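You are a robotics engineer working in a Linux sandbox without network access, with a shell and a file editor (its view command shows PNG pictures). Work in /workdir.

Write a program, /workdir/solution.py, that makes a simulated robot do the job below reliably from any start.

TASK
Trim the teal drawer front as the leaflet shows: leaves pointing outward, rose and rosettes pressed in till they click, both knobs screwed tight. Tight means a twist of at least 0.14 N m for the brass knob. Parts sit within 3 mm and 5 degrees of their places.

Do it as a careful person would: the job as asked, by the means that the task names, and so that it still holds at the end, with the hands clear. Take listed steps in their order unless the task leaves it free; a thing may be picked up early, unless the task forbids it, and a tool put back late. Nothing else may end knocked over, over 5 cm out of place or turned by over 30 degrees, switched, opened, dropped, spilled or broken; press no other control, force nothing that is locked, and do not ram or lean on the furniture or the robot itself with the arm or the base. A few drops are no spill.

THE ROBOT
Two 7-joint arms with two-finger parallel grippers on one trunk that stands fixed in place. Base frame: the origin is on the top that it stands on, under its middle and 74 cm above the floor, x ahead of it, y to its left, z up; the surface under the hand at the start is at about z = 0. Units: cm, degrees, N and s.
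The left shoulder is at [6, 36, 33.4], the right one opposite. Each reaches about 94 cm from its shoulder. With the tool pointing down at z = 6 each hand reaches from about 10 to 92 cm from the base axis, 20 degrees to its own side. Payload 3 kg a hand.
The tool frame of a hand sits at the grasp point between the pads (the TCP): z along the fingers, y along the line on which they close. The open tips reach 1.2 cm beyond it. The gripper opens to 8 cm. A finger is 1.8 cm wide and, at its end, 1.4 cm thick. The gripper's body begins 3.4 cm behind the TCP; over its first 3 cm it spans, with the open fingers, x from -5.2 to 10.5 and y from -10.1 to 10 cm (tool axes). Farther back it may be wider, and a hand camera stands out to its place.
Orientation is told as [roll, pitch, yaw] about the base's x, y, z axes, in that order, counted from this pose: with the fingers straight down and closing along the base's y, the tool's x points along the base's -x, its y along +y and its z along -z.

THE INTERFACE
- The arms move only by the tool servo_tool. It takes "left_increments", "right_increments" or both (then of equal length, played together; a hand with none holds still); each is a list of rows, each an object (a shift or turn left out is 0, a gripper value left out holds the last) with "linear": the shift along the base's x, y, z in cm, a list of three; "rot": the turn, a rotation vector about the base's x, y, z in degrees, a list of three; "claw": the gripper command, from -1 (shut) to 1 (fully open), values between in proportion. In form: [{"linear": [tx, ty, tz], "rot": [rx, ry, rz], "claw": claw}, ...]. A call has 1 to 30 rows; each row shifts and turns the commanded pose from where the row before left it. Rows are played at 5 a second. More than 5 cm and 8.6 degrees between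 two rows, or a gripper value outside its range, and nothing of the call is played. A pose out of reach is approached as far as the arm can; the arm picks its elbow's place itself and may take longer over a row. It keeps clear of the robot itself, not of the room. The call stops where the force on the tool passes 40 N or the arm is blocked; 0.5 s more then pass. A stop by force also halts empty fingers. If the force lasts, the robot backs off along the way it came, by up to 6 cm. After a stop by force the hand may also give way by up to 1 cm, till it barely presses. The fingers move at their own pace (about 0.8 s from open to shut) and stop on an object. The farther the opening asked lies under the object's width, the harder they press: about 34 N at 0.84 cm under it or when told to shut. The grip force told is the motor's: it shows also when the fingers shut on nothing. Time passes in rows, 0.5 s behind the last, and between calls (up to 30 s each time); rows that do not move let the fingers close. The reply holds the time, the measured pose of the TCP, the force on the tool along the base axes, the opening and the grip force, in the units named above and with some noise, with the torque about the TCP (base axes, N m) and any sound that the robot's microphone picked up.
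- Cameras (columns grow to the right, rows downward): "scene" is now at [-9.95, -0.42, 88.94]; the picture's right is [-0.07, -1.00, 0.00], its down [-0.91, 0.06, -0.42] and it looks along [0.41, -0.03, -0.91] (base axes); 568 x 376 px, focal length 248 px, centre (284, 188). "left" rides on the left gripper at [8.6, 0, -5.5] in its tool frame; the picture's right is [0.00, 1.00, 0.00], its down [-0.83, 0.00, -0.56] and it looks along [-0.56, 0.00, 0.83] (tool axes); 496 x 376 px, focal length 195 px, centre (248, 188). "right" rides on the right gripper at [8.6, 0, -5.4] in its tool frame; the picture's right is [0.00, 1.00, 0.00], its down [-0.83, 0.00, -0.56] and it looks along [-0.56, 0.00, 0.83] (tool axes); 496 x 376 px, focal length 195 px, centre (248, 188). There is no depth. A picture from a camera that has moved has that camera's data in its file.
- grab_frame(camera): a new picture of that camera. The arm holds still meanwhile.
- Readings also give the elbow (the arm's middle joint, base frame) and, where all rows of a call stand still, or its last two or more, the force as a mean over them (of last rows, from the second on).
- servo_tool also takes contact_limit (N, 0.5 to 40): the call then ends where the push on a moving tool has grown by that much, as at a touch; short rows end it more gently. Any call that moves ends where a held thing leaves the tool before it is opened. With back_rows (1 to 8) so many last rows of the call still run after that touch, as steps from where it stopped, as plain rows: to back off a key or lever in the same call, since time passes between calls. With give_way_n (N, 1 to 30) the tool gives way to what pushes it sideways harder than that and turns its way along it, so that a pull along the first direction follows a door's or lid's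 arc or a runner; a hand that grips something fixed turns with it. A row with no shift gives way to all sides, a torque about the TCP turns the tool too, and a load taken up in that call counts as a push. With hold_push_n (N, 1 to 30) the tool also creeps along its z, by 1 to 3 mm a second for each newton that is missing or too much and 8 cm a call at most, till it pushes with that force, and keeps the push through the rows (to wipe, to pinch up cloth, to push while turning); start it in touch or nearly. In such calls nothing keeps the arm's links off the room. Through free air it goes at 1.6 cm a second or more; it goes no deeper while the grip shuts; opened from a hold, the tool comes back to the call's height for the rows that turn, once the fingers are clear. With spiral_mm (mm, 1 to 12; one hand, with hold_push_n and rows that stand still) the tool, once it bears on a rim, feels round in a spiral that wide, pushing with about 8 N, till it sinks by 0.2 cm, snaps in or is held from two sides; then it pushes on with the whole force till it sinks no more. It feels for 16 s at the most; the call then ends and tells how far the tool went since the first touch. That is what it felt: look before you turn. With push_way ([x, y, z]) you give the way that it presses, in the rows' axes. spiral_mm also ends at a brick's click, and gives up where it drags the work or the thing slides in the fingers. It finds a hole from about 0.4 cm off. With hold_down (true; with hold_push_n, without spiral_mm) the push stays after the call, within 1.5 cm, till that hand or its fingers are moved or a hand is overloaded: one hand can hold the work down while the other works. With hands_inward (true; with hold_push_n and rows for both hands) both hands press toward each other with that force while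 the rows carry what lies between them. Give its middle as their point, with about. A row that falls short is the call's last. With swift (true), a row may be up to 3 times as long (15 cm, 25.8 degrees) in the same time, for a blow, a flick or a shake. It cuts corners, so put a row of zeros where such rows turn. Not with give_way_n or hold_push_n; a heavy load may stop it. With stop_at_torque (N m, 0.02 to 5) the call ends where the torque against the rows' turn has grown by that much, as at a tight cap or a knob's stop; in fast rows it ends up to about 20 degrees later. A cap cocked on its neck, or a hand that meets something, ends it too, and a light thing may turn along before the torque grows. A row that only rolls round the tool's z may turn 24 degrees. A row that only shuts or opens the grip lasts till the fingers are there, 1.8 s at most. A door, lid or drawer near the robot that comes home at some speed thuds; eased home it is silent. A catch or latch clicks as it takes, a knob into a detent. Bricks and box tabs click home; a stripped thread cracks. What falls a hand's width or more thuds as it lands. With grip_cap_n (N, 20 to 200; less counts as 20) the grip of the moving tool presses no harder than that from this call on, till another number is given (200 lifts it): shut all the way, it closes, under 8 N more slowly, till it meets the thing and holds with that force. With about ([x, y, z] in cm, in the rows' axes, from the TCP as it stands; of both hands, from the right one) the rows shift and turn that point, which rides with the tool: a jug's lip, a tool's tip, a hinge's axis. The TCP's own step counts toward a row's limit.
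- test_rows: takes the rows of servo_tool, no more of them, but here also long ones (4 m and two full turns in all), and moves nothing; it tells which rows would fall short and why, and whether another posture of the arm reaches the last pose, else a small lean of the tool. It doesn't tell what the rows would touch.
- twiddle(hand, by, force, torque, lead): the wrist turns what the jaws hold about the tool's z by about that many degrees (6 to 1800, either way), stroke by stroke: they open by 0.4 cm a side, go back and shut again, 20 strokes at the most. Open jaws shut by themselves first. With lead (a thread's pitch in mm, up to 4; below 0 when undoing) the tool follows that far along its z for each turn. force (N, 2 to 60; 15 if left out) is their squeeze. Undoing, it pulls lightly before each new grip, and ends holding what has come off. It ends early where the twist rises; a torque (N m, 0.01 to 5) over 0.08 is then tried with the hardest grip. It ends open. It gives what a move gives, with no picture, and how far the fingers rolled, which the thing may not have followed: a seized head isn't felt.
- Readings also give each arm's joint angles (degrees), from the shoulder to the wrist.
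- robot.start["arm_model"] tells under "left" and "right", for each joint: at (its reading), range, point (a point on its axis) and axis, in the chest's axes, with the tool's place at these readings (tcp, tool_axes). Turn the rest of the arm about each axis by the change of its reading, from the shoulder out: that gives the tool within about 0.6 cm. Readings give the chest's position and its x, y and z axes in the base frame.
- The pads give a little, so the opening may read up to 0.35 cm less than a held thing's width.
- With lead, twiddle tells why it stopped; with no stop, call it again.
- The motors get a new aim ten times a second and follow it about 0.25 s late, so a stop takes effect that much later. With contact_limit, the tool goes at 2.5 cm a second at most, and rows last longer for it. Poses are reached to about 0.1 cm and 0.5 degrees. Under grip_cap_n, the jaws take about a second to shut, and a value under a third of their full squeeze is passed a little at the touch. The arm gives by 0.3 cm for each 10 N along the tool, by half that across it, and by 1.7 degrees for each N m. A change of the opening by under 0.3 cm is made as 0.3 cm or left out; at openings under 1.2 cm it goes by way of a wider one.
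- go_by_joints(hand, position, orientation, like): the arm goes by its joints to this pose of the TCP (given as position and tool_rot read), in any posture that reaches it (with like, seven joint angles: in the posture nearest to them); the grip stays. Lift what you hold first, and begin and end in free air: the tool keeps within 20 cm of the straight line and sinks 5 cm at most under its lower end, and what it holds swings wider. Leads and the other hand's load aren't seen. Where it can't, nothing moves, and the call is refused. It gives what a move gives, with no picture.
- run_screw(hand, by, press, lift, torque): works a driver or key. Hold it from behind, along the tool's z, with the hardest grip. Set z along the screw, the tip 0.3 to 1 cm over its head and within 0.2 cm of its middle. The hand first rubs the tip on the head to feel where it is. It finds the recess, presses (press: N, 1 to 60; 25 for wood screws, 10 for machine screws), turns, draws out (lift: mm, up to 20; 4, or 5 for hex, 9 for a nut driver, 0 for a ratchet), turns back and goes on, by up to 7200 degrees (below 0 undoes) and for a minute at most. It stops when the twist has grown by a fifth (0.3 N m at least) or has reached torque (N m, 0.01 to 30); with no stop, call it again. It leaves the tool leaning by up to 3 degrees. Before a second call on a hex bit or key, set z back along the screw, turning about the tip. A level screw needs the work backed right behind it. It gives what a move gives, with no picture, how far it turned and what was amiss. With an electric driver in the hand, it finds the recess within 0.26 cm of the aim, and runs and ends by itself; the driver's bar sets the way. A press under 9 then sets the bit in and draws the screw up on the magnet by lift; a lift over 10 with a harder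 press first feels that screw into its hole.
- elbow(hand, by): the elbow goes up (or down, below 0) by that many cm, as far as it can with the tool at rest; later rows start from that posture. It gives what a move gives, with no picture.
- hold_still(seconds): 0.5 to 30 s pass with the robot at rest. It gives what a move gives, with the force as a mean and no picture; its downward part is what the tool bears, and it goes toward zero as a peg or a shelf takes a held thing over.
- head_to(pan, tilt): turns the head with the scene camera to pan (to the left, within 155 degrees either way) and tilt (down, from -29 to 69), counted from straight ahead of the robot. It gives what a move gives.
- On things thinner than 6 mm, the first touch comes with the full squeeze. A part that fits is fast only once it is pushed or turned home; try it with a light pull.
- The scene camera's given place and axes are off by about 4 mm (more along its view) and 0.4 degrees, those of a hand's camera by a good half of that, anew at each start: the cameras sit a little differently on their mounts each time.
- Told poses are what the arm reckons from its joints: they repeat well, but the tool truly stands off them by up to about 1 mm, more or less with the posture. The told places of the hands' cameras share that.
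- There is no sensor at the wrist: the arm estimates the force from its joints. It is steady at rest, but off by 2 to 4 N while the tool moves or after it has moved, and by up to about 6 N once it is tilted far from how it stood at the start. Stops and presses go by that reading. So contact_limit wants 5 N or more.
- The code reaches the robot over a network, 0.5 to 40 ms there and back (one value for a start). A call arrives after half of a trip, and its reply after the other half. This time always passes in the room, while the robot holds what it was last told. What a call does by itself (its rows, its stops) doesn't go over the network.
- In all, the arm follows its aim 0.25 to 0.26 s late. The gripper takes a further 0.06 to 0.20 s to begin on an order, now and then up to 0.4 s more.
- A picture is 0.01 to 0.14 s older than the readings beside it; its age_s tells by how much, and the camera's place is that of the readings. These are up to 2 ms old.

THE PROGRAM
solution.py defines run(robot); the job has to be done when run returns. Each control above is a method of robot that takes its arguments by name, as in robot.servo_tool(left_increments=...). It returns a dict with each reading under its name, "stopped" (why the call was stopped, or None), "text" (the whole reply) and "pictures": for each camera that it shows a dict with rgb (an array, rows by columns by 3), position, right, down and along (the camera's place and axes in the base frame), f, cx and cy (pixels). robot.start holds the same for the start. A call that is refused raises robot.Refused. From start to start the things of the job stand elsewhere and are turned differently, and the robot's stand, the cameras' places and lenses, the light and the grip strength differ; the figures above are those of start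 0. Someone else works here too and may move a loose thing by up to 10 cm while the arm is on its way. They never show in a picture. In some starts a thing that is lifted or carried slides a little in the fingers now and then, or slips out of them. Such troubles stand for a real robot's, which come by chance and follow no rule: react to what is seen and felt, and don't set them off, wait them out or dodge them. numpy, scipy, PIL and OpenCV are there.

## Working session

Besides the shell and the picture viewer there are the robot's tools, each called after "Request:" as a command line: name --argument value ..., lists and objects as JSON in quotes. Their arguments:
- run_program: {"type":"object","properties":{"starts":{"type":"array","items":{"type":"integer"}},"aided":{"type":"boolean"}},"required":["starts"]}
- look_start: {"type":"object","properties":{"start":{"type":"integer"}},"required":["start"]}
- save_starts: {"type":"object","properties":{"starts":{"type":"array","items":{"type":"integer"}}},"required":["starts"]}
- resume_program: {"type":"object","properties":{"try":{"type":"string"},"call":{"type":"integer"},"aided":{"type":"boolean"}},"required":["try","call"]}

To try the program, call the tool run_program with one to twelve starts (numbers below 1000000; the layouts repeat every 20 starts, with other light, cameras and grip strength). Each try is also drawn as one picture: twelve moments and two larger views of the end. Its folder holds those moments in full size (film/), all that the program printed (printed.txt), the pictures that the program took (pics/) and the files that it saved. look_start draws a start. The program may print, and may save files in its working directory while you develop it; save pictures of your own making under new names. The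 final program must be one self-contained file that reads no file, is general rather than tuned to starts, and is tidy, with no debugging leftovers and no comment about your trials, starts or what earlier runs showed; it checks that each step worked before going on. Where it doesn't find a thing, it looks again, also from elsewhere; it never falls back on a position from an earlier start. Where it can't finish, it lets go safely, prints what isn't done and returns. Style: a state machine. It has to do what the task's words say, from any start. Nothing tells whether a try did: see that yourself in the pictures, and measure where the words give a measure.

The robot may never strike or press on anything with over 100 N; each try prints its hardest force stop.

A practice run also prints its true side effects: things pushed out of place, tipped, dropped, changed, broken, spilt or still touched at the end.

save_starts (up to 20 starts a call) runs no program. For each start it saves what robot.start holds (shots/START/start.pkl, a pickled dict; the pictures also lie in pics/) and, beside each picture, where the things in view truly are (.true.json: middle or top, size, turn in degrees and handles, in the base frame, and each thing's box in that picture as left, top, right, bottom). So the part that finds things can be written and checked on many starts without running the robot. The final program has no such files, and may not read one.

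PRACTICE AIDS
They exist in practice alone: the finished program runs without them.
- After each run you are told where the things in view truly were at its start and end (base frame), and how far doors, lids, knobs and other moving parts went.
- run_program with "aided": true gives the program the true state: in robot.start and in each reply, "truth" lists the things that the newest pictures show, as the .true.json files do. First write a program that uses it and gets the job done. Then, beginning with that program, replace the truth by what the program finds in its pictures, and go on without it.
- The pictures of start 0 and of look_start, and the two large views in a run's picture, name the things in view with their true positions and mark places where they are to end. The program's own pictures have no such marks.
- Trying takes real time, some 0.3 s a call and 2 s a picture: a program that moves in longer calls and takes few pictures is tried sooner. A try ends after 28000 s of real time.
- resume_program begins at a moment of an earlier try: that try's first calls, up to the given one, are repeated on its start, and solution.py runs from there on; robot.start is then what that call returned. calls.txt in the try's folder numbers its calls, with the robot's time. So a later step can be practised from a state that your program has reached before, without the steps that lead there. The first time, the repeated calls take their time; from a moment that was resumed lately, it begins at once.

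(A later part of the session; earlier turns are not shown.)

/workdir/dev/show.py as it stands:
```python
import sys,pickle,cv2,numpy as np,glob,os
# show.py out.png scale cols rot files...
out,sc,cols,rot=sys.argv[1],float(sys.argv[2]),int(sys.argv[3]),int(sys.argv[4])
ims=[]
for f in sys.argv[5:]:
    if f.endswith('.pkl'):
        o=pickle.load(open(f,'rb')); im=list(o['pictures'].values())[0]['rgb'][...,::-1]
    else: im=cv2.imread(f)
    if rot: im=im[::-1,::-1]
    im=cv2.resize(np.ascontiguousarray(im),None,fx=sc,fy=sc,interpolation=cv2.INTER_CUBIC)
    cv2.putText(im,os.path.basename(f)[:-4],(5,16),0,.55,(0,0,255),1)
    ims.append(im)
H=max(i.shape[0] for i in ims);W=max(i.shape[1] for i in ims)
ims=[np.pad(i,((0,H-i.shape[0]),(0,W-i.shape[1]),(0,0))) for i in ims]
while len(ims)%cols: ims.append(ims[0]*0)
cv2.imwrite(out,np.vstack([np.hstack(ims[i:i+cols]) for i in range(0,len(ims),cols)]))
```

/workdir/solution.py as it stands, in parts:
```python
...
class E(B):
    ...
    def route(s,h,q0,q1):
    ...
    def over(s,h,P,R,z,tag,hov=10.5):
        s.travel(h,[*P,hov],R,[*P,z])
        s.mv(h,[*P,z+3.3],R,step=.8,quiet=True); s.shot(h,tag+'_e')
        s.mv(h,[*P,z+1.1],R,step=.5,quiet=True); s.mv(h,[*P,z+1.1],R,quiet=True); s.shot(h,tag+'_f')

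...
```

```bash
cd /workdir; python3 - <<'E'
import pickle,numpy as np,json
for n in range(20):
    s=pickle.load(open(f'shots/{n}/start.pkl','rb'))
    T=json.load(open(f'shots/{n}/pics/000_scene.true.json'))
    T=T['things'] if isinstance(T,dict) else T
    f=[t for t in T if t['name']=='drawer front']
    print(n,s['left_position'],s['left_tool_rot'],s['right_position'],s['right_tool_rot'],s['head pan, tilt'],f[0]['centre'] if f else None,f[0]['foot_top_z'] if f else None,[round(s['pictures'][c]['f'],1) for c in s['pictures']], s['chest position'])
print(T[0]); print(s['pictures']['left'].keys())
E
python3 dev/show.py v/a.png 1 3 0 runs/003_start7/{front,rtray,rtray2,rtray3,ltray,ltray2,ltray3}.pkl runs/005_start0/{front180,near26_35}.pkl
```

```text
0 [64.37, 13.06, 25.85] [0.0, -0.1, 0.1] [45.18, -28.62, 27.13] [0.0, 0.0, 0.0] [-4.0, 65.5] [26.0, -2.5, 2.4] [1.5, 3.3] [248.4, 195.3, 195.3] [-0.02, 0.01, 33.39]
1 [57.48, 5.47, 26.41] [0.0, -0.2, 0.1] [42.53, -47.39, 34.66] [0.0, 0.0, 0.0] [-15.2, 66.0] [26.0, -7.5, 2.4] [1.5, 3.3] [226.4, 195.3, 195.3] [-0.0, 0.0, 33.41]
2 [61.91, 18.11, 33.11] [0.0, 0.0, 0.0] [59.68, -31.73, 25.64] [0.1, 0.1, -0.5] [-6.5, 63.2] None None [293.0, 195.3, 195.3] [-0.0, -0.01, 33.4]
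3 [49.1, 24.21, 35.03] [0.0, -0.1, 0.0] [46.74, -24.7, 28.71] [0.0, 0.0, 0.1] [-6.3, 66.7] [26.0, 2.5, 2.4] [1.5, 3.3] [235.9, 195.3, 195.3] [0.03, 0.0, 33.39]
4 [58.31, 29.76, 29.22] [0.0, 0.0, 0.0] [60.89, -10.74, 28.34] [0.0, 0.0, 0.0] [1.0, 63.0] [31.0, 7.5, 2.4] [1.5, 3.3] [217.7, 195.3, 195.3] [-0.0, 0.0, 33.41]
5 [64.99, 22.26, 28.54] [0.0, 0.0, 0.1] [51.99, -28.82, 35.92] [0.0, 0.0, 0.0] [8.3, 63.6] None None [217.5, 195.3, 195.3] [0.01, 0.02, 33.42]
6 [53.66, 9.11, 33.95] [0.0, 0.0, -0.1] [46.24, -46.97, 36.44] [0.0, 0.1, 0.0] [-4.9, 62.2] [31.0, -7.5, 2.4] [1.5, 3.3] [229.9, 195.3, 195.3] [-0.01, 0.01, 33.41]
7 [57.11, 16.4, 31.61] [0.0, 0.0, 0.0] [56.59, -35.58, 33.75] [0.0, 0.0, 0.1] [-7.7, 63.7] [31.0, -2.5, 2.4] [1.5, 3.3] [283.8, 195.3, 195.3] [0.01, 0.01, 33.42]
8 [62.58, 8.41, 29.67] [0.0, 0.0, 0.0] [53.2, -30.38, 29.04] [-0.1, -0.1, 0.1] [4.4, 66.7] None None [279.4, 195.3, 195.3] [-0.0, 0.01, 33.39]
9 [49.26, 26.61, 27.76] [0.0, 0.0, 0.0] [60.22, -13.57, 27.91] [0.0, 0.0, 0.0] [7.1, 62.8] [31.0, 7.5, 2.4] [1.5, 3.3] [253.0, 195.3, 195.3] [-0.0, -0.02, 33.42]
10 [64.26, 26.19, 28.17] [0.0, -0.1, -0.3] [61.05, -28.58, 31.26] [0.0, 0.0, 0.0] [0.7, 63.1] None None [292.4, 195.3, 195.3] [0.0, -0.02, 33.42]
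11 [53.98, 7.93, 35.33] [0.0, 0.0, 0.0] [43.33, -44.35, 36.24] [-0.1, 0.0, 0.1] [-3.3, 59.3] [31.0, -7.5, 2.4] [1.5, 3.3] [227.4, 195.3, 195.3] [-0.01, -0.01, 33.42]
12 [66.84, 19.26, 35.63] [0.0, 0.0, 0.0] [46.46, -25.81, 33.48] [0.0, 0.0, 0.0] [2.2, 64.2] [31.0, -2.5, 2.4] [1.5, 3.3] [212.9, 195.3, 195.3] [-0.01, -0.01, 33.4]
13 [65.91, 11.08, 30.18] [0.1, 0.0, 0.0] [45.42, -32.93, 30.29] [0.0, 0.0, 0.0] [-1.1, 65.6] None None [230.0, 195.3, 195.3] [-0.02, 0.0, 33.4]
14 [64.27, 20.55, 30.52] [0.0, 0.0, 0.0] [55.94, -30.52, 32.28] [0.0, -0.1, 0.0] [0.0, 63.0] None None [213.0, 195.3, 195.3] [0.0, -0.0, 33.39]
15 [66.12, 11.8, 29.07] [-0.1, 0.0, -0.1] [49.63, -30.84, 34.44] [0.0, -0.1, 0.0] [-6.9, 61.0] None None [283.5, 195.3, 195.3] [0.01, -0.0, 33.4]
16 [62.5, 9.85, 32.58] [0.0, 0.0, 0.0] [49.44, -32.85, 34.57] [0.0, 0.0, 0.0] [-6.9, 59.1] None None [235.1, 195.3, 195.3] [-0.0, -0.01, 33.41]
17 [55.37, 8.31, 35.71] [0.0, 0.0, 0.0] [53.92, -30.19, 29.69] [0.1, 0.0, -0.4] [-3.1, 65.0] None None [266.3, 195.3, 195.3] [-0.01, 0.02, 33.39]
18 [55.28, 8.49, 32.46] [0.0, 0.0, 0.0] [45.12, -33.45, 27.58] [0.0, -0.1, 0.1] [3.1, 65.5] [26.0, -2.5, 2.4] [1.5, 3.3] [228.0, 195.3, 195.3] [0.01, -0.02, 33.39]
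19 [53.71, 16.53, 26.16] [0.0, 0.0, 0.0] [44.44, -30.66, 26.57] [0.0, 0.1, 0.0] [-12.7, 66.8] [26.0, -2.5, 2.4] [1.5, 3.3] [239.4, 195.3, 195.3] [-0.0, -0.0, 33.4]
{'name': 'long beaded moulding', 'centre': [28.5, 36.0, 3.0], 'size': [16.0, 1.4, 2.2], 'yaw': 0.0, 'tilt': 0, 'foot_top_z': [1.9, 4.1], 'box': [163, 188, 168, 228]}
dict_keys(['position', 'right', 'down', 'along', 'f', 'cx', 'cy', 'age_s', 'rgb'])
```

View /workdir/v/a.png

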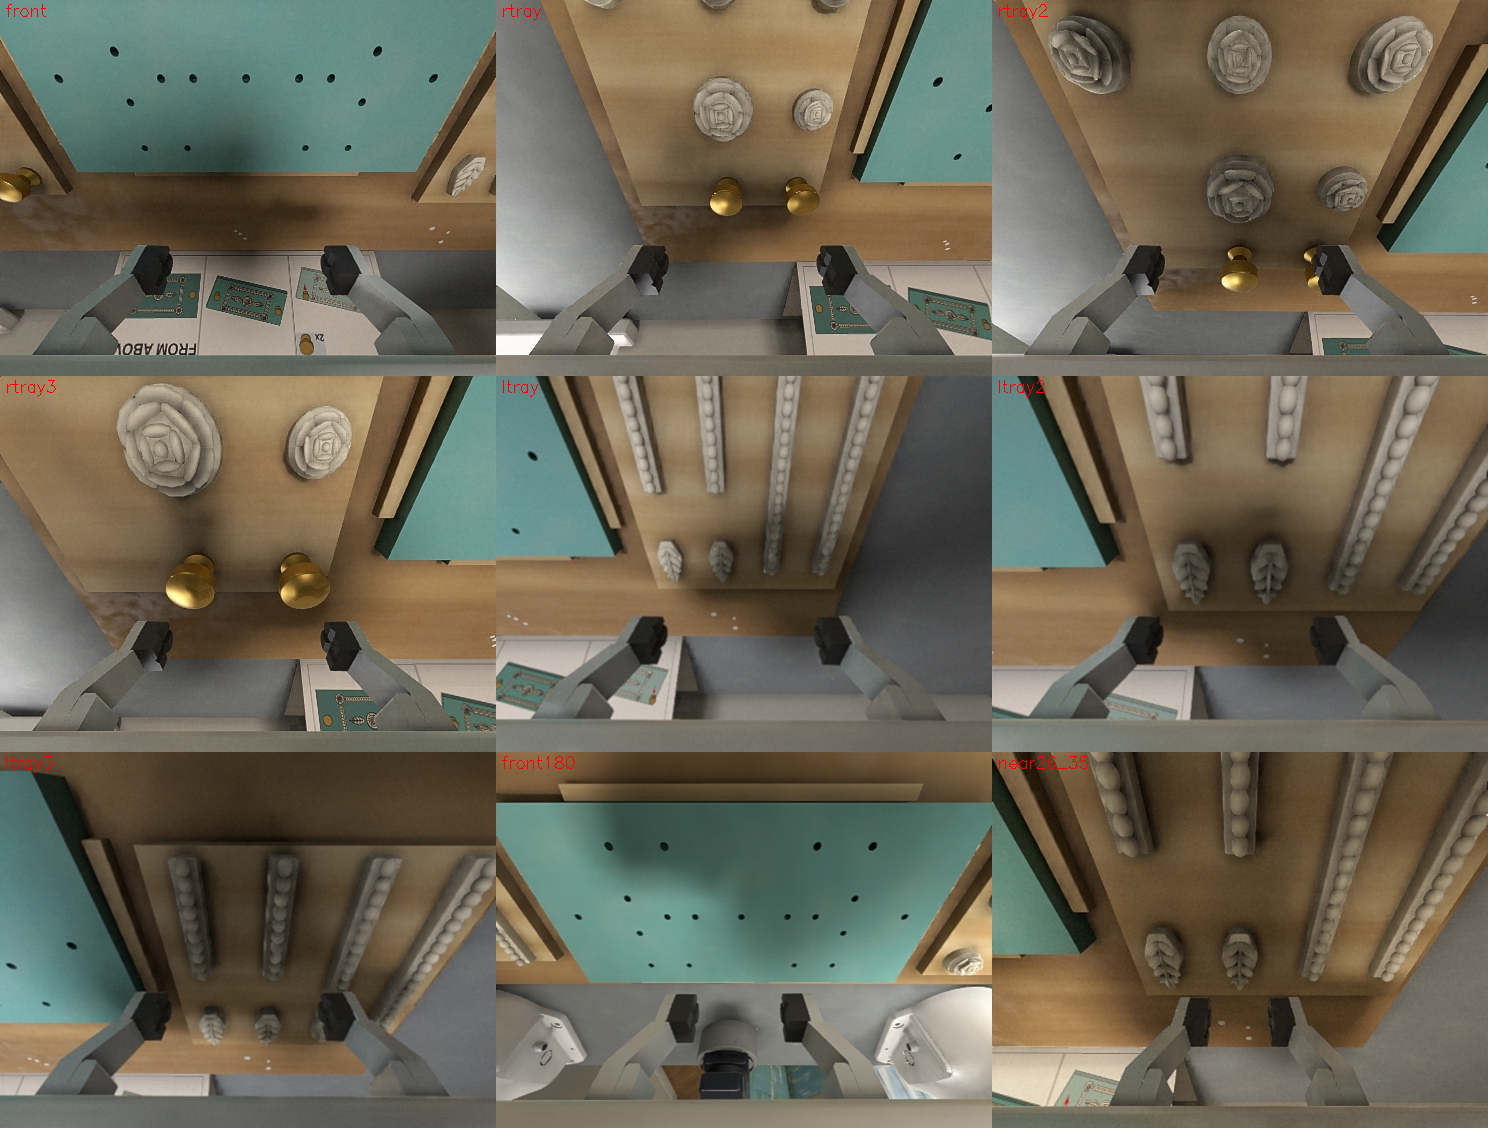

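```bash
cd /workdir; python3 dev/show.py v/a.png 0.8 3 0 shots/{2,5,8,10,13,14,15,16,17}/pics/000_scene.png
```

```text
(no output)
```

View /workdir/v/a.png

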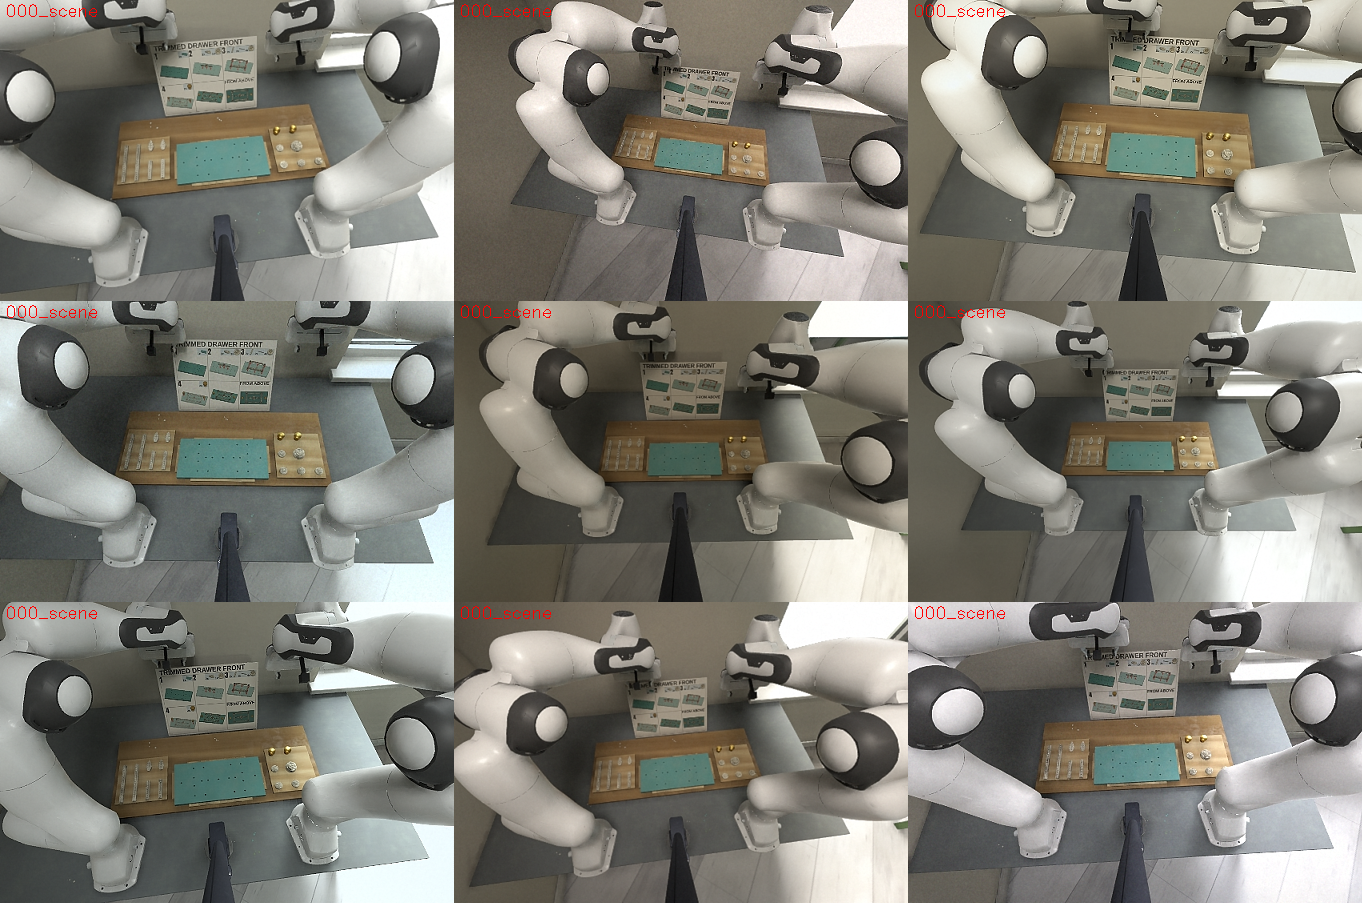

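```bash
mkdir -p /workdir/src; cd /workdir; cat > dev/colors.py <<'E'
import sys,pickle,cv2,numpy as np
# colors.py out files : warm / teal / yellow maps
rows=[]
for f in sys.argv[2:]:
    o=pickle.load(open(f,'rb')); im=list(o['pictures'].values())[0]['rgb']
    L=np.log(cv2.GaussianBlur(im.astype(np.float32),(0,0),.7)+3)
    w=L[...,0]-L[...,2]; y=(L[...,1]-L[...,2]); t=L[...,1]-L[...,0]
    cm=lambda a,lo,hi: cv2.applyColorMap(np.clip((a-lo)/(hi-lo)*255,0,255).astype(np.uint8),cv2.COLORMAP_TURBO)
    rows.append(np.hstack([cm(w,-.5,1.5),cm(y,-.5,1.5),cm(t,-.6,.6)]))
bar=np.hstack([cv2.applyColorMap(np.tile(np.linspace(0,255,496).astype(np.uint8),(12,1)),cv2.COLORMAP_TURBO)]*3)
cv2.imwrite(sys.argv[1],np.vstack(rows+[bar]))
E
python3 dev/colors.py v/a.png runs/007_start0/rose_a.pkl runs/008_start0/leaf1_a.pkl runs/003_start7/rtray.pkl
```

```text
(no output)
```

View /workdir/v/a.png

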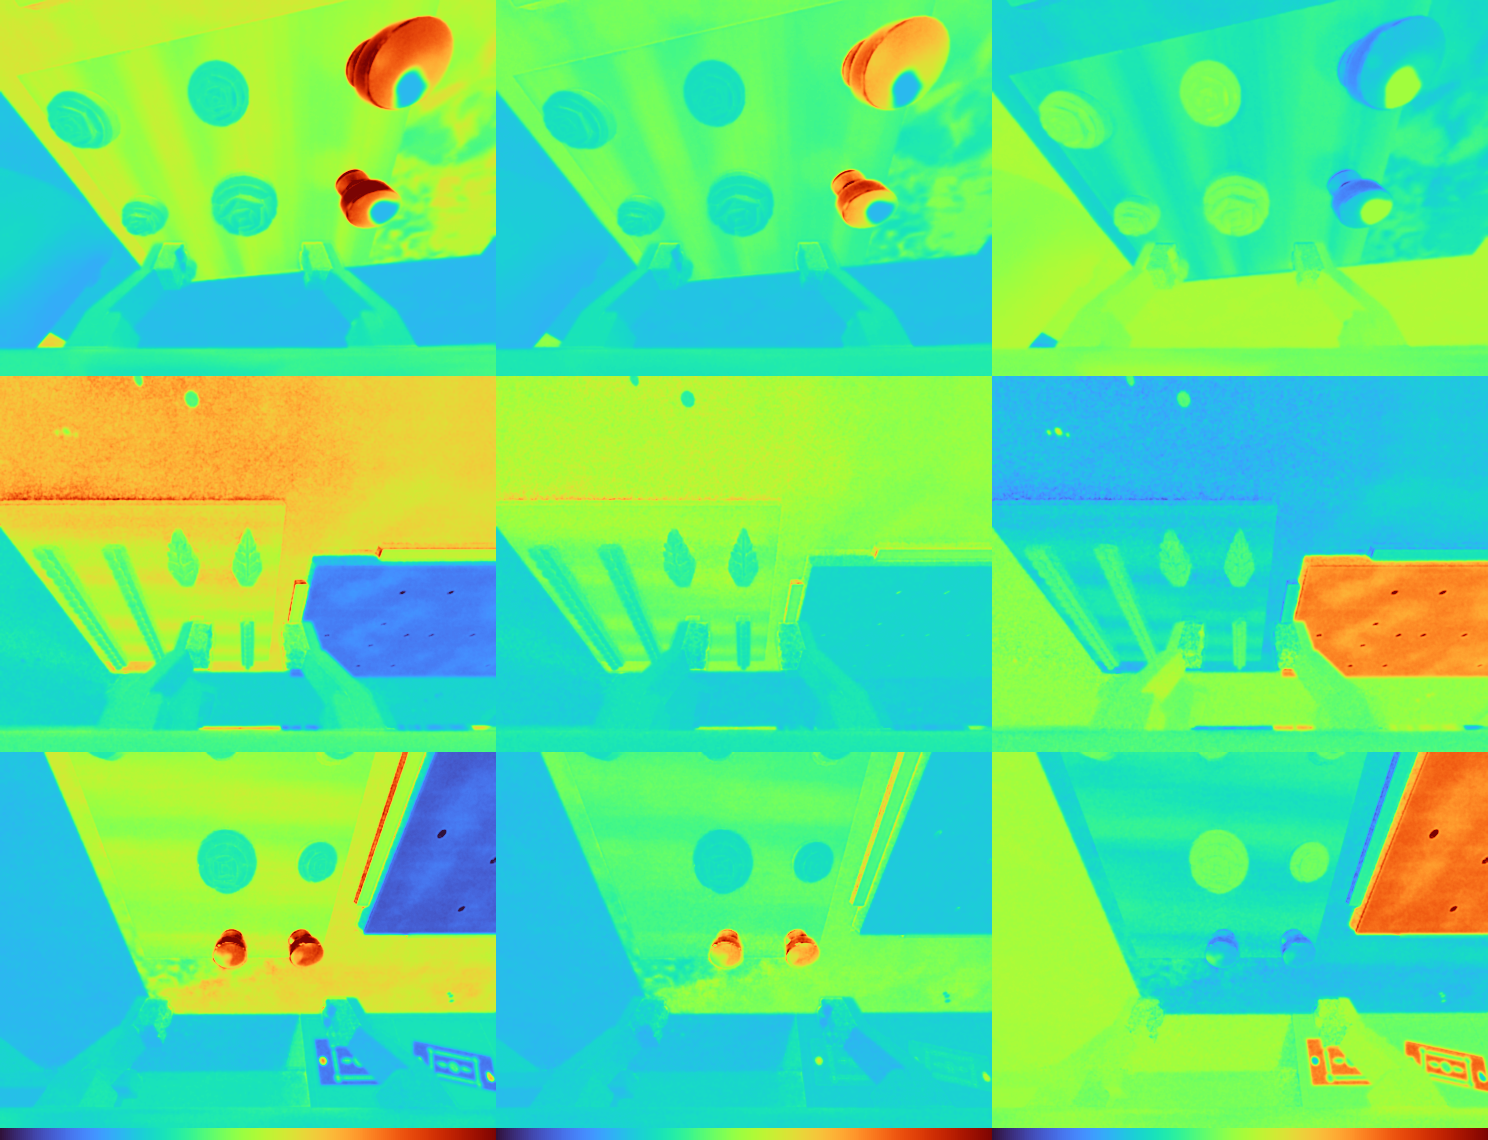

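```bash
cd /workdir; python3 - <<'E'
import pickle
o=pickle.load(open('runs/007_start0/rose_a.pkl','rb')); p=o['pictures']['right']
print({k:v for k,v in p.items() if k!='rgb'}); print(o['text'][:300]); print(o['last']['text'])
E
cat > src/a_head.py <<'E'
"""Trims the teal drawer front with a rose, two leaves, four rosettes, four mouldings and two knobs.

Lengths are in cm, angles in degrees, forces in N; places are in the robot's base frame unless noted.
"""

from dataclasses import dataclass

import cv2
import numpy as np
from scipy.optimize import least_squares
from scipy.spatial.transform import Rotation as Rot

HANDS = ('left', 'right')
UP = np.array([0.0, 0.0, 1.0])
TOOL_DOWN = np.diag([-1.0, 1.0, -1.0])
FINGERTIP = 1.2
HAND_CORNERS = np.array([[0, 0, FINGERTIP], [10.5, 2.5, -3.4], [10.5, -2.5, -3.4], [10.5, 0, -8], [-5.2, 0, -5],
                         [2.5, 10, -3.4], [-2.5, 10, -3.4], [2.5, -10, -3.4], [-2.5, -10, -3.4],
                         [0, 10, -9], [0, -10, -9]])
MAST = np.array([[0.0, 0, 0], [-8, 0, 90]])

FRONT_SIZE = np.array([17.4, 36.0])
FRONT_HEIGHT = 3.3
TRAY_BELOW_FRONT = 0.6
BOARD_BELOW_FRONT = 1.8
HOLES = np.array([(0, 0)] + [(x, s * y) for s in (1, -1) for x, y in (
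    (0, 4.3), (0, 6.9), (1.8, 10), (-1.8, 10), (6, 5.8), (-6, 5.8), (6, 10), (-6, 10), (0, 15.2))])


class Trouble(Exception):
    """A step did not work out."""


def spin(yaw):
    return Rot.from_euler('z', yaw, degrees=True).as_matrix()


def tool_frame(yaw, lean=0.0):
    """Fingers down and turned by yaw; a positive lean tips the hand toward its camera's side."""
    return Rot.from_euler('ZY', [yaw, -lean], degrees=True).as_matrix() @ TOOL_DOWN


def wrap(angle, period=360.0):
    return (angle + period / 2) % period - period / 2


def floats(values):
    return [float(v) for v in values]


@dataclass
class Pose:
    """A place and a turn."""
    p: np.ndarray
    R: np.ndarray

    @staticmethod
    def upright(p, yaw):
        return Pose(np.array(p, float), spin(yaw))

    @property
    def yaw(self):
        return float(np.degrees(np.arctan2(self.R[1, 0], self.R[0, 0])))

    def __call__(self, points):
        return self.p + np.asarray(points, float) @ self.R.T

    def __matmul__(self, other):
        return Pose(self(other.p), self.R @ other.R)

    def inverse(self):
        return Pose(-self.p @ self.R, self.R.T)

    def shifted(self, by):
        return Pose(self.p + by, self.R)

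    def raised(self, by):
        return self.shifted(by * UP)


E
cat > src/c_vision.py <<'E'
# ---------------------------------------------------------------- seeing

def disc(diameter):
    size = 2 * int(diameter / 2) + 1
    return cv2.getStructuringElement(cv2.MORPH_ELLIPSE, (size, size))


def tints(rgb):
    """Colour measures that shade hardly changes: (warm like wood, green like the front, yellow like brass)."""
    red, green, blue = np.moveaxis(np.log(rgb + 3), -1, 0)
    return red - blue, green - red, green - blue


def camera_pose(picture):
    return Pose(np.array(picture['position'], float),
                np.array([picture['right'], picture['down'], picture['along']], float).T)


class View:
    """A picture with its camera, corrected by the mount's shift and turn."""

    def __init__(self, picture, mount=np.zeros(6)):
        self.picture = picture
        self.camera = camera_pose(picture) @ Pose(mount[:3], Rot.from_rotvec(mount[3:], degrees=True).as_matrix())
        self.focal = picture['f']
        self.centre = np.array([picture['cx'], picture['cy']]) - 0.5

    @property
    def rgb(self):
        return cv2.GaussianBlur(self.picture['rgb'].astype(np.float32), (0, 0), 0.6)

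    def project(self, points):
        local = (points - self.camera.p) @ self.camera.R
        return self.centre + self.focal * local[..., :2] / np.maximum(local[..., 2:], 1e-3)

    def cast(self, pixels, z):
        rays = np.insert((pixels - self.centre) / self.focal, 2, 1, axis=-1) @ self.camera.R.T
        return self.camera.p + rays * (z - self.camera.p[2]) / rays[..., 2:]

    def plan(self, middle, reach, cell):
        """The level plane through middle as seen from above: colours, the cells' places, and which are in view."""
        x, y = (np.arange(-r, r, cell) for r in np.broadcast_to(reach, 2))
        places = middle + np.stack(np.meshgrid(x, y, [0.0], indexing='ij'), -1)[:, :, 0]
        pixels = self.project(places).astype(np.float32)
        seen = ((pixels >= 0) & (pixels <= 2 * self.centre)).all(-1)
        return cv2.remap(self.rgb, pixels, None, cv2.INTER_LINEAR, borderMode=cv2.BORDER_REPLICATE), places, seen


def blobs(mask):
    count, labels, boxes, _ = cv2.connectedComponentsWithStats(mask.astype(np.uint8))
    for label in range(1, count):
        left, top, wide, high, _ = boxes[label]
        yield np.argwhere(labels[top:top + high, left:left + wide] == label) + [top, left]


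def footprint(points):
    """Middle, length, width and heading of the smallest rectangle round points on a level plane."""
    middle, (a, b), angle = cv2.minAreaRect(points[:, :2].astype(np.float32))
    return np.array([*middle, points[0, 2]]), max(a, b), min(a, b), angle if a >= b else angle + 90


def find_front(view):
    """Rough pose of the drawer front, whose y runs along its length, or None."""
    cell = 0.25
    rgb, places, seen = view.plan(np.array([40, 0, FRONT_HEIGHT]), (35, 60), cell)
    green = np.where(seen & (rgb.max(-1) > 25), tints(rgb)[1], 0)
    for level in (0.22, 0.16, 0.3, 0.1):
        for cells in blobs(cv2.morphologyEx((green > level).astype(np.uint8), cv2.MORPH_OPEN, disc(5))):
            middle, length, width, heading = footprint(places[tuple(cells.T)])
            if np.abs([width, length] - FRONT_SIZE).max() < 2.5 and len(cells) * cell ** 2 > 0.6 * length * width:
                return Pose.upright(middle, wrap(heading - 90, 180))
    return None


def find_holes(view, middle, reach, in_front):
    """Middles of the pin holes that lie fully in view round middle, in the teal front or else in wood."""
    cell = 0.05
    rgb, places, seen = view.plan(middle, reach, cell)
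    light = cv2.GaussianBlur(rgb.sum(-1), (0, 0), 1)
    dark = 1 - light / np.maximum(cv2.morphologyEx(light, cv2.MORPH_CLOSE, np.ones((25, 25))), 1)
    warm, green, _ = tints(cv2.GaussianBlur(rgb, (0, 0), 1.5))
    ground = seen & (dark < 0.2) & (green > 0.12 if in_front else warm > 0.3)
    offsets = np.argwhere(disc(25)) - 12
    rim = np.linalg.norm(offsets, axis=1) > 10.5
    holes = []
    for cells in blobs(dark > 0.22):
        around = np.round(cells.mean(0)).astype(int) + offsets
        if not 50 < len(cells) < 330 or around.min() < 0 or (around.max(0) >= dark.shape).any():
            continue
        around = tuple(around.T)
        spread = np.sqrt(np.linalg.eigvalsh(np.cov(cells.T)))
        if spread[0] > 0.62 * spread[1] and ground[around][rim].mean() > 0.93:
            weight = np.clip(dark[around] / dark[around].max() - 0.25, 0, 0.35)
            holes.append(weight @ places[around] / weight.sum())
    return np.reshape(holes, (-1, 3))


def match_holes(holes, front, slack):
    """Pairs (holes seen, their places on the front) that agree best, for a front up to slack away."""
    pattern = np.insert(HOLES, 2, 0, axis=1)
    offsets = holes[:, None] - front(pattern)
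    shifts = offsets[np.linalg.norm(offsets, axis=2) < slack]
    best = np.empty((0, 2), int)
    for shift in sorted(shifts, key=np.linalg.norm):
        pairs = np.argwhere(np.linalg.norm(offsets - shift, axis=2) < 0.25 + 0.25 * slack)
        best = pairs if len(pairs) > len(best) else best
    return holes[best[:, 0]], pattern[best[:, 1]]


def calibrate(pictures, front, level=None):
    """Camera mount and front's pose from pictures of the hole pattern; level is the front's height, if felt."""
    sights = []
    for picture in pictures:
        view = View(picture)
        holes, pattern = match_holes(find_holes(view, front.p, 22, True), front, 2.5)
        if len(holes) < 6:
            raise Trouble('the holes of the front are not in view')
        sights.append((picture, view.project(holes), pattern))

    def misfit(x):
        mount, pose, sways = x[:6], Pose.upright(x[6:9], x[9]), x[10:].reshape(-1, 3)
        errors = [(View(picture, mount).project(pose(pattern) + sway) - pixels).ravel() / 0.25
                  for (picture, pixels, pattern), sway in zip(sights, sways)]
        felt = 0 if level is None else (x[8] - level) / 0.01
        return np.concatenate(errors + [mount / 0.3, sways.ravel() / 0.03, [felt]])

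    x = np.r_[np.zeros(6), front.p, front.yaw, np.zeros(3 * len(sights))]
    x = least_squares(misfit, least_squares(misfit, x).x, loss='soft_l1').x
    if np.median(np.abs(misfit(x))) > 3:
        raise Trouble('the pictures of the front do not agree')
    return x[:6], Pose.upright(x[6:9], x[9])


E
cat > dev/t2.py <<'E'
import pickle,glob,time
exec(open('src/a_head.py').read()+open('src/c_vision.py').read())
for n in range(20):
    s=pickle.load(open(f'shots/{n}/start.pkl','rb')); t=time.time()
    f=find_front(View(s['pictures']['scene'])); print(n,f and (f.p.round(2),round(f.yaw,2)),round(time.time()-t,2))
def P(f): return list(pickle.load(open(f,'rb'))['pictures'].values())[0]
F=Pose.upright([26,-2.5,3.3],0)
for fs in (['007_start0/rose_e','007_start0/ros1_e','007_start0/knob_e','005_start0/front180'],['008_start0/leaf1_a','008_start0/leaf1_d','008_start0/leaf1_e','008_start0/leaf1_g']):
    for f in fs:
        v=View(P(f'runs/{f}.pkl')); t=time.time(); h=find_holes(v,F.p,22,True); a,b=match_holes(h,F,2.5); print(f,len(h),len(a),(a-F(b)).mean(0).round(2),(a-F(b)).std(0).round(3),round(time.time()-t,2))
    try:
        m,f=calibrate([P(f'runs/{f}.pkl') for f in fs],F,3.3); print(m.round(3),f.p.round(3),f.yaw)
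    except Trouble as e: print(e)
E
python3 dev/t2.py
```

```text
{'position': array([ 29.52, -24.98,  14.05]), 'right': array([ 0.9861, -0.1661, -0.0081]), 'down': array([-0.1328, -0.8165,  0.5618]), 'along': array([-0.1   , -0.5529, -0.8273]), 'f': 195.3, 'cx': 248.0, 'cy': 188.0, 'age_s': 0.079}
taken
clock: 10.2
left_position: [39.99, 45.0, 25.0]
left_tool_rot: [0.1, -0.1, 0.1]
left_contact_force: [-1.7, -2.0, 0.3]
left_ft_torque: [0.27, -0.23, -0.06]
left_finger_gap: 8.01
left_finger_force: 0.0
left_joint angles: [-8.4, -28.6, -6.8, 160.2, -4.5, 48.2, -11.4]
left_elbow: [-2.0, 35.81, 65.11]
right_position: [28.09, -33.44, 8.56]
right_tool_rot: [-0.4, 0.1, -99.7]
right_contact_force: [0.6, -1.2, 0.9]
right_ft_torque: [0.13, 0.01, 0.08]
right_finger_gap: 5.98
right_finger_force: 0.0
right_joint angles: [126.0, -15.4, -106.2, 161.2, 134.5, -20.5, -17.4]
right_elbow: [18.59, -39.88, 63.3]
right joints allow a turn about the tool's z of: [170.0, -220.0]
chest position: [-0.02, 0.01, 33.39]
chest axes: [[1.0, 0.0, 0.0], [0.0, 1.0, 0.0], [0.0, 0.0, 1.0]]
head pan, tilt: [-4.0, 65.5]
0 (array([26.12, -2.12,  3.3 ]), 0.0) 0.03
1 (array([25.12, -7.36,  3.3 ]), 0.49) 0.02
2 (array([29.62, -3.12,  3.3 ]), 0.0) 0.01
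3 (array([26.62,  2.5 ,  3.3 ]), 0.0) 0.02
4 (array([30.75,  6.88,  3.3 ]), 0.0) 0.01
5 (array([29.87,  2.12,  3.3 ]), 0.0) 0.02
6 (array([31.62, -7.5 ,  3.3 ]), 0.0) 0.01
7 (array([30.88, -1.75,  3.3 ]), 0.0) 0.02
8 (array([25.25, -3.75,  3.3 ]), 0.0) 0.01
9 (array([31.38,  7.88,  3.3 ]), 0.0) 0.02
10 (array([31.  ,  2.25,  3.3 ]), 0.0) 0.01
11 (array([30.12, -7.63,  3.3 ]), 0.0) 0.02
12 (array([30.5 , -2.88,  3.3 ]), 0.0) 0.01
13 (array([24.62, -2.5 ,  3.3 ]), 0.0) 0.01
14 (array([31.62, -2.88,  3.3 ]), 0.0) 0.01
15 (array([25.81, -1.62,  3.3 ]), -0.49) 0.01
16 (array([31.  , -3.12,  3.3 ]), 0.0) 0.01
17 (array([24.88, -2.62,  3.3 ]), 0.0) 0.01
18 (array([25.25, -3.12,  3.3 ]), 0.0) 0.01
19 (array([24.62, -2.38,  3.3 ]), 0.0) 0.02
007_start0/rose_e 8 8 [-0.27  0.13 -0.  ] [0.019 0.026 0.   ] 0.11
007_start0/ros1_e 11 11 [ 0.03  0.21 -0.  ] [0.032 0.04  0.   ] 0.06
007_start0/knob_e 10 10 [ 0.12  0.29 -0.  ] [0.048 0.033 0.   ] 0.06
005_start0/front180 19 19 [ 0.06  0.24 -0.  ] [0.043 0.033 0.   ] 0.06
[ 0.257  0.081  0.    -0.059 -0.081  0.202] [25.955 -2.494  3.3  ] 0.02582410416729257
008_start0/leaf1_a 11 11 [-0.06 -0.22  0.  ] [0.023 0.047 0.   ] 0.06
008_start0/leaf1_d 11 11 [-0.02 -0.21 -0.  ] [0.018 0.037 0.   ] 0.06
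008_start0/leaf1_e 11 11 [ 0.11 -0.35  0.  ] [0.034 0.092 0.   ] 0.06
008_start0/leaf1_g 13 13 [ 0.07 -0.27  0.  ] [0.044 0.073 0.   ] 0.06
[ 0.047 -0.083  0.033  0.021  0.009 -0.012] [26.146 -2.659  3.3  ] 0.16827999807067778
```

```bash
cd /workdir; cat > src/b_kin.py <<'E'
# ---------------------------------------------------------------- the arm's model

def segment_distance(points, a, b):
    t = np.clip((points - a) @ (b - a) / max((b - a) @ (b - a), 1e-9), 0, 1)
    return np.linalg.norm(points - a - t[:, None] * (b - a), axis=1)


class Chain:
    """Kinematics of one arm, for choosing postures and joint paths."""

    JOINT_MARGINS = np.array([12, 10, 12, 3, 5, 4, 10.0])
    POSTURES = ((10, 0, 0, 25), (15, -45, -145, -20), (15, 45, 145, -20))

    def __init__(self, model, chest):
        self.at = np.array(model['at'], float)
        self.low, self.high = np.array(model['range'], float).T
        self.points = np.array(model['point']) + chest
        axes = np.array(model['axis'], float)
        self.axes = axes / np.linalg.norm(axes, axis=1)[:, None]
        self.cross = np.array([np.cross(np.eye(3), a) for a in self.axes])
        self.cross_squared = self.cross @ self.cross
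        self.tool = Pose(np.array(model['tcp']) + chest, Rot.from_matrix(np.array(model['tool_axes']).T).as_matrix())
        self.shoulder = self.points[0]

    def forward(self, q):
        """The tool's pose, and a point on each joint's axis with that axis."""
        angles = np.radians(q - self.at)[:, None, None]
        turns = np.eye(3) + np.sin(angles) * self.cross + (1 - np.cos(angles)) * self.cross_squared
        R, t = np.eye(3), np.zeros(3)
        points, axes = np.empty((7, 3)), np.empty((7, 3))
        for i in range(7):
            points[i], axes[i] = R @ self.points[i] + t, R @ self.axes[i]
            R = R @ turns[i]
            t = points[i] - R @ self.points[i]
        return Pose(t, R) @ self.tool, points, axes

    def clearance(self, q):
        """Least gap between hand or forearm and the arm's column, shoulder and upper arm, or the head's mast."""
        tool, joints, axes = self.forward(q)
        shoulder, upper, elbow, wrist = joints[[0, 2, 3, 4]]
        forearm = (elbow - wrist) / np.linalg.norm(elbow - wrist)
        balls = np.vstack([tool(HAND_CORNERS), tool(np.outer([-8, -16, -24], UP)),
                           wrist - 8.5 * axes[5] + np.outer([0, 7, 14], forearm), wrist + 6 * axes[5]])
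        radii = np.r_[np.full(len(HAND_CORNERS), 1.0), np.full(3, 5.5), np.full(4, 4.5)]
        gaps = [segment_distance(balls, shoulder * [1, 1, 0], shoulder) - 7 - radii,
                segment_distance(balls, shoulder - 6.5 * axes[1], shoulder + 6.5 * axes[1]) - 6.5 - radii,
                segment_distance(balls, shoulder, upper) - 6 - radii,
                segment_distance(np.vstack([balls, elbow]), *MAST) - 12]
        return min(gap.min() for gap in gaps)

    def strain(self, q):
        """Cost of a posture: near its joints' ends, near itself, or with the elbow swung out."""
        ends = (np.exp((self.low - q) / self.JOINT_MARGINS) + np.exp((q - self.high) / self.JOINT_MARGINS)).sum()
        swung = 1e-5 * q[2] ** 2 + (q[1] * np.sin(np.radians(q[2])) / 45) ** 2
        return 3 * ends + swung + np.exp(min(5, (1 - self.clearance(q)) / 1.5))

    def solve(self, goal, seed, easing=0):
        """Joint angles near seed for a tool pose, eased along the self-motion; None if out of reach."""
        q = np.clip(seed, self.low + 1, self.high - 1)
        stride = 6.0
        for _ in range(40 + 3 * easing):
            tool, joints, axes = self.forward(q)
            jacobian = np.vstack([np.cross(axes, tool.p - joints).T, 20 * axes.T])
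            error = np.r_[goal.p - tool.p, 20 * Rot.from_matrix(goal.R @ tool.R.T).as_rotvec()]
            size = np.linalg.norm(error)
            damped = jacobian @ jacobian.T + (0.01 + 0.3 * size) * np.eye(6)
            step = np.degrees(jacobian.T @ np.linalg.solve(damped, error))
            step /= max(1, np.abs(step).max() / 15)
            if size < 0.3 and easing and stride > 1:
                easing -= 1
                free = np.linalg.svd(jacobian)[2][6] * stride
                best = min((0, 1, -1), key=lambda way: self.strain(q + step + way * free))
                step += best * free
                stride *= 1 if best else 0.5
            elif size < 0.01:
                return q
            q = np.clip(q + step, self.low + 0.5, self.high - 0.5)
        return None

    def follow(self, q, goal):
        """Postures along a straight shift of the tool from posture q; None if it falls short."""
        way = self.forward(q)[0].p - goal.p
        path = [q]
        for left in np.linspace(1, 0, int(np.linalg.norm(way) / 1.2) + 2)[1:]:
            path.append(self.solve(goal.shifted(left * way), path[-1]))
            if path[-1] is None:
                return None
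        return path

    def stations(self, hover, work):
        """(strain, posture) at hover, best first, for an arm that is to go straight on to work."""
        offset = work.p - self.shoulder
        bearing = np.degrees(np.arctan2(offset[1], offset[0])) * self.axes[0][2]
        found = []
        for lean, twist, roll, bend in self.POSTURES:
            seed = np.array([bearing - twist, lean, twist, 155, roll, bend, 0.0])
            tool, _, axes = self.forward(seed)
            turn = Rot.from_matrix(work.R @ tool.R.T).as_rotvec(degrees=True) @ axes[6]
            middle = (self.low[6] + self.high[6]) / 2
            seed[6] = middle + wrap(turn - middle)
            q = self.solve(Pose((hover.p + work.p) / 2, work.R), seed, easing=25)
            if q is None or (abs(q[4]) > 90 and q[1] < 0):
                continue
            up, down = self.follow(q, hover), self.follow(q, work)
            if up and down:
                found.append((max(map(self.strain, up + down)), up[-1]))
        return sorted(found, key=lambda station: station[0])


E
cat > src/d_arm.py <<'E'
# ---------------------------------------------------------------- moving

class Link:
    """The robot, with its newest readings."""

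    def __init__(self, robot):
        self.robot = robot
        self.reading = robot.start

    def call(self, control, **arguments):
        reply = getattr(self.robot, control)(**arguments)
        if 'left_position' in reply:
            self.reading = reply
        return reply

    def picture(self, camera):
        return self.call('grab_frame', camera=camera)['pictures'][camera]


class Arm:
    """One arm with its gripper and hand camera."""

    LIFTS = ((0, 0), (0, -8), (-8, -8), (0, -16), (-8, -16), (-8, -28))

    def __init__(self, link, side):
        self.link, self.side = link, side
        self.sign = 1 if side == 'left' else -1
        start = link.robot.start
        self.chain = Chain(start['arm_model'][side], np.array(start['chest position']))
        self.tool_from_camera = camera_pose(start['pictures'][side]).inverse() @ self.pose
        self.mount = np.zeros(6)
        self.load = np.empty((0, 3))
        self.parked = False

    def read(self, name):
        return np.array(self.link.reading[f'{self.side}_{name}'], float)

    @property
    def pose(self):
        turn = Rot.from_euler('xyz', self.read('tool_rot'), degrees=True)
        return Pose(self.read('position'), turn.as_matrix() @ TOOL_DOWN)

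    def look(self):
        """A new view from the hand camera, and the tool's pose in it."""
        picture = self.link.picture(self.side)
        return View(picture, self.mount), camera_pose(picture) @ self.tool_from_camera

    def servo(self, rows, **options):
        self.parked = False
        for first in range(0, len(rows), 30):
            reply = self.link.call('servo_tool', **{f'{self.side}_increments': rows[first:first + 30]}, **options)
            if reply['stopped']:
                break
        return reply

    def error(self, goal):
        return goal.p - self.pose.p, Rot.from_matrix(goal.R @ self.pose.R.T).as_rotvec(degrees=True)

    def move(self, goal, stride=1.0, **options):
        """Straight to goal, by stride cm a row."""
        shift, turn = self.error(goal)
        count = int(max(np.linalg.norm(shift) / stride, np.linalg.norm(turn) / 6)) + 1
        return self.servo([{'linear': floats(shift / count), 'rot': floats(turn / count)}] * count, **options)

    def settle(self, goal, stride=1.0):
        """Straight to goal through free air, and then corrected for what the arm leaves over."""
        for _ in range(3):
            reply = self.move(goal, stride)
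            if reply['stopped']:
                raise Trouble(f"the {self.side} arm was stopped: {reply['stopped']}")
            shift, turn = self.error(goal)
            if np.linalg.norm(shift) < 0.035 and np.linalg.norm(turn) < 0.2:
                break

    def jaws(self, opening):
        """Sets the gripper's opening, and returns the one that it reaches."""
        self.servo([{'claw': float(np.clip(opening / 4 - 1, -1, 1))}])
        return float(self.read('finger_gap'))

    def hazard(self, way, floor, reach):
        """By how much a joint path dips under floor, nears the robot itself, or nears the leaflet beyond reach."""
        path = np.vstack([np.linspace(a, b, int(np.abs(b - a).max() / 8) + 2) for a, b in zip(way, way[1:])])
        corners = np.array([self.chain.forward(q)[0](np.vstack([HAND_CORNERS, self.load])) for q in path])
        margins = ((corners[..., 2].min(1) - floor),
                   np.array([self.chain.clearance(q) for q in path]) - 2,
                   (reach + 0.6 * corners[..., 2] - corners[..., 0]).min(1))
        return sum(max(0, min(0, m[0], m[-1]) - 0.3 - m.min()) for m in margins)

    def routes(self, stations, floor, reach):
        """Joint paths to the given postures, straight or arched upward, the best first."""
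        here, found = self.read('joint angles'), []
        for strain, there in stations:
            for rank, (shoulder, elbow) in enumerate(self.LIFTS):
                lift, lead = np.array([0, shoulder, 0, elbow, 0, 0, 0]), 0.15 * (there - here)
                way = [here, here + lift + lead, there + lift - lead, there] if rank else [here, there]
                cost = strain + 5 * self.hazard(way, floor, reach) + np.abs(there - here).max() / 200 + 0.1 * rank
                found.append((cost, way))
        return [way for _, way in sorted(found, key=lambda route: route[0])]

    def hop(self, there, goal=None):
        """By the joints to a posture, in halves where the tool would swing wide or the move is refused."""
        here = self.read('joint angles')
        halfway = (here + there) / 2
        goal = goal or self.chain.forward(there)[0]
        if np.linalg.norm(self.chain.forward(halfway)[0].p - (self.pose.p + goal.p) / 2) < 8:
            try:
                angles = Rot.from_matrix(goal.R @ TOOL_DOWN).as_euler('xyz', degrees=True)
                reply = self.link.call('go_by_joints', hand=self.side, position=floats(goal.p),
                                       orientation=floats(angles), like=floats(there))
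                if reply['stopped']:
                    raise Trouble(f"the {self.side} arm was stopped: {reply['stopped']}")
                return True
            except self.link.robot.Refused:
                if np.abs(there - here).max() < 8:
                    return False
        return self.hop(halfway) and np.abs(self.read('joint angles') - halfway).max() < 0.45 * np.abs(
            there - here).max() and self.hop(there, goal)

    def travel(self, hover, work, front):
        """Through free air above the things to hover, in a posture that leads straight on to work."""
        self.parked = False
        stations = self.chain.stations(hover, work)
        if not stations:
            raise Trouble(f'the {self.side} arm does not reach {np.round(work.p)}')
        for choice in range(4):
            way = self.routes(stations, front.p[2] + 4.2, front.p[0] + 22)[choice]
            if all(self.hop(q) for q in way[1:-1]) and self.hop(way[-1], hover):
                return
        raise Trouble(f'the {self.side} arm finds no way to {np.round(hover.p)}')


E
cat > dev/dbg.py <<'E'


# ---- development hooks
import pickle, time
_call = Link.call
LOG = open('log.txt', 'w')
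def note(*a):
    print(*a, file=LOG, flush=True)
TAG = ['start']; COUNT = [0, 0]; TRUTH = [None]
def _logged(self, control, **k):
    try:
        r = _call(self, control, **k)
    except self.robot.Refused as e:
        note('   REFUSED', control, e, np.round(k.get('position', 0), 1), np.round(k.get('like', 0))); raise
    COUNT[1] += 1
    if control == 'grab_frame':
        COUNT[0] += 1; name = 'p%03d_%s' % (COUNT[0], TAG[0]); TRUTH[0] = r.get('truth')
        pickle.dump(dict(r, last={a: b for a, b in self.reading.items() if a != 'pictures'}), open(name + '.pkl', 'wb')); note(COUNT[1], '  picture', name)
    else:
        h = k.get('hand') or ('left' if 'left_increments' in k else 'right')
        extra = ' | '.join(l for l in r['text'].split('\n') if not l.startswith(('left', 'right', 'chest', 'head', 'clock')))
        extra = extra.replace("the force on the tool changed by as much as was asked; the commanded pose now lies on the row's line, as far along as the tool got", 'TOUCH')
        note(COUNT[1], '%6.1f' % r['clock'], control[:5], h[0], *r[h + '_position'], '|', *r[h + '_tool_rot'], 'F', *r[h + '_contact_force'], 'g', r[h + '_finger_gap'], r[h + '_finger_force'],
             [round(a) for a in r[h + '_joint angles']] if control == 'go_by_joints' else '', {a: b for a, b in k.items() if a not in ('hand', 'position', 'orientation', 'like') and 'increments' not in a} or '', extra)
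    return r
Link.call = _logged
E
cat > dev/survey.py <<'E'

def run(robot):
    link = Link(robot); arms = {h: Arm(link, h) for h in HANDS}
    front = find_front(View(robot.start['pictures']['scene']))
    for a in arms.values(): a.move(Pose(np.array([42, 48 * a.sign, 30.]), TOOL_DOWN), 3)
    for h, a in arms.items():
        pics = []; TAG[0] = h + '_cal'
        for off, yaw in (((4, 0, 14), 0), ((0, -2 * a.sign, 11), -90 * a.sign), ((-3, 0, 12), 180)):
            P = Pose(front(off), tool_frame(front.yaw + yaw)); t = time.time()
            a.travel(P, P.raised(-1), front); pics.append(a.look()[0].picture)
        m, front = calibrate(pics, front)
        W = Pose(front((3, 0, FINGERTIP)), tool_frame(front.yaw + 180))
        a.jaws(2); a.move(W.raised(1), 1.5); r = a.move(W.raised(-1), .1, contact_limit=6)
        z = a.pose.p[2] - FINGERTIP; a.move(W.raised(7)); z0 = front.p[2]
        a.mount, front = calibrate(pics, front, z); a.jaws(8)
        print(h, 'z seen %.2f felt %.2f' % (z0, z), a.mount.round(2), front.p.round(2), round(front.yaw, 2))
        TAG[0] = h + '_tray'
        for off, R in (((6, 31 * a.sign, 15), tool_frame(0, -25)), ((12, 27 * a.sign, 20), tool_frame(0, -25))):
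            P = Pose(front(off), R); a.travel(P, P.raised(-1), front); a.look()
        pickle.dump((a.mount, front.p, front.yaw), open(h + '_mount.pkl', 'wb'))
        P = Pose(np.array([42, 48 * a.sign, 30.]), TOOL_DOWN); a.travel(P, P.raised(-1), front)
E
cat src/a_head.py src/b_kin.py src/c_vision.py src/d_arm.py dev/dbg.py dev/survey.py > solution.py
```

```text
(no output)
```

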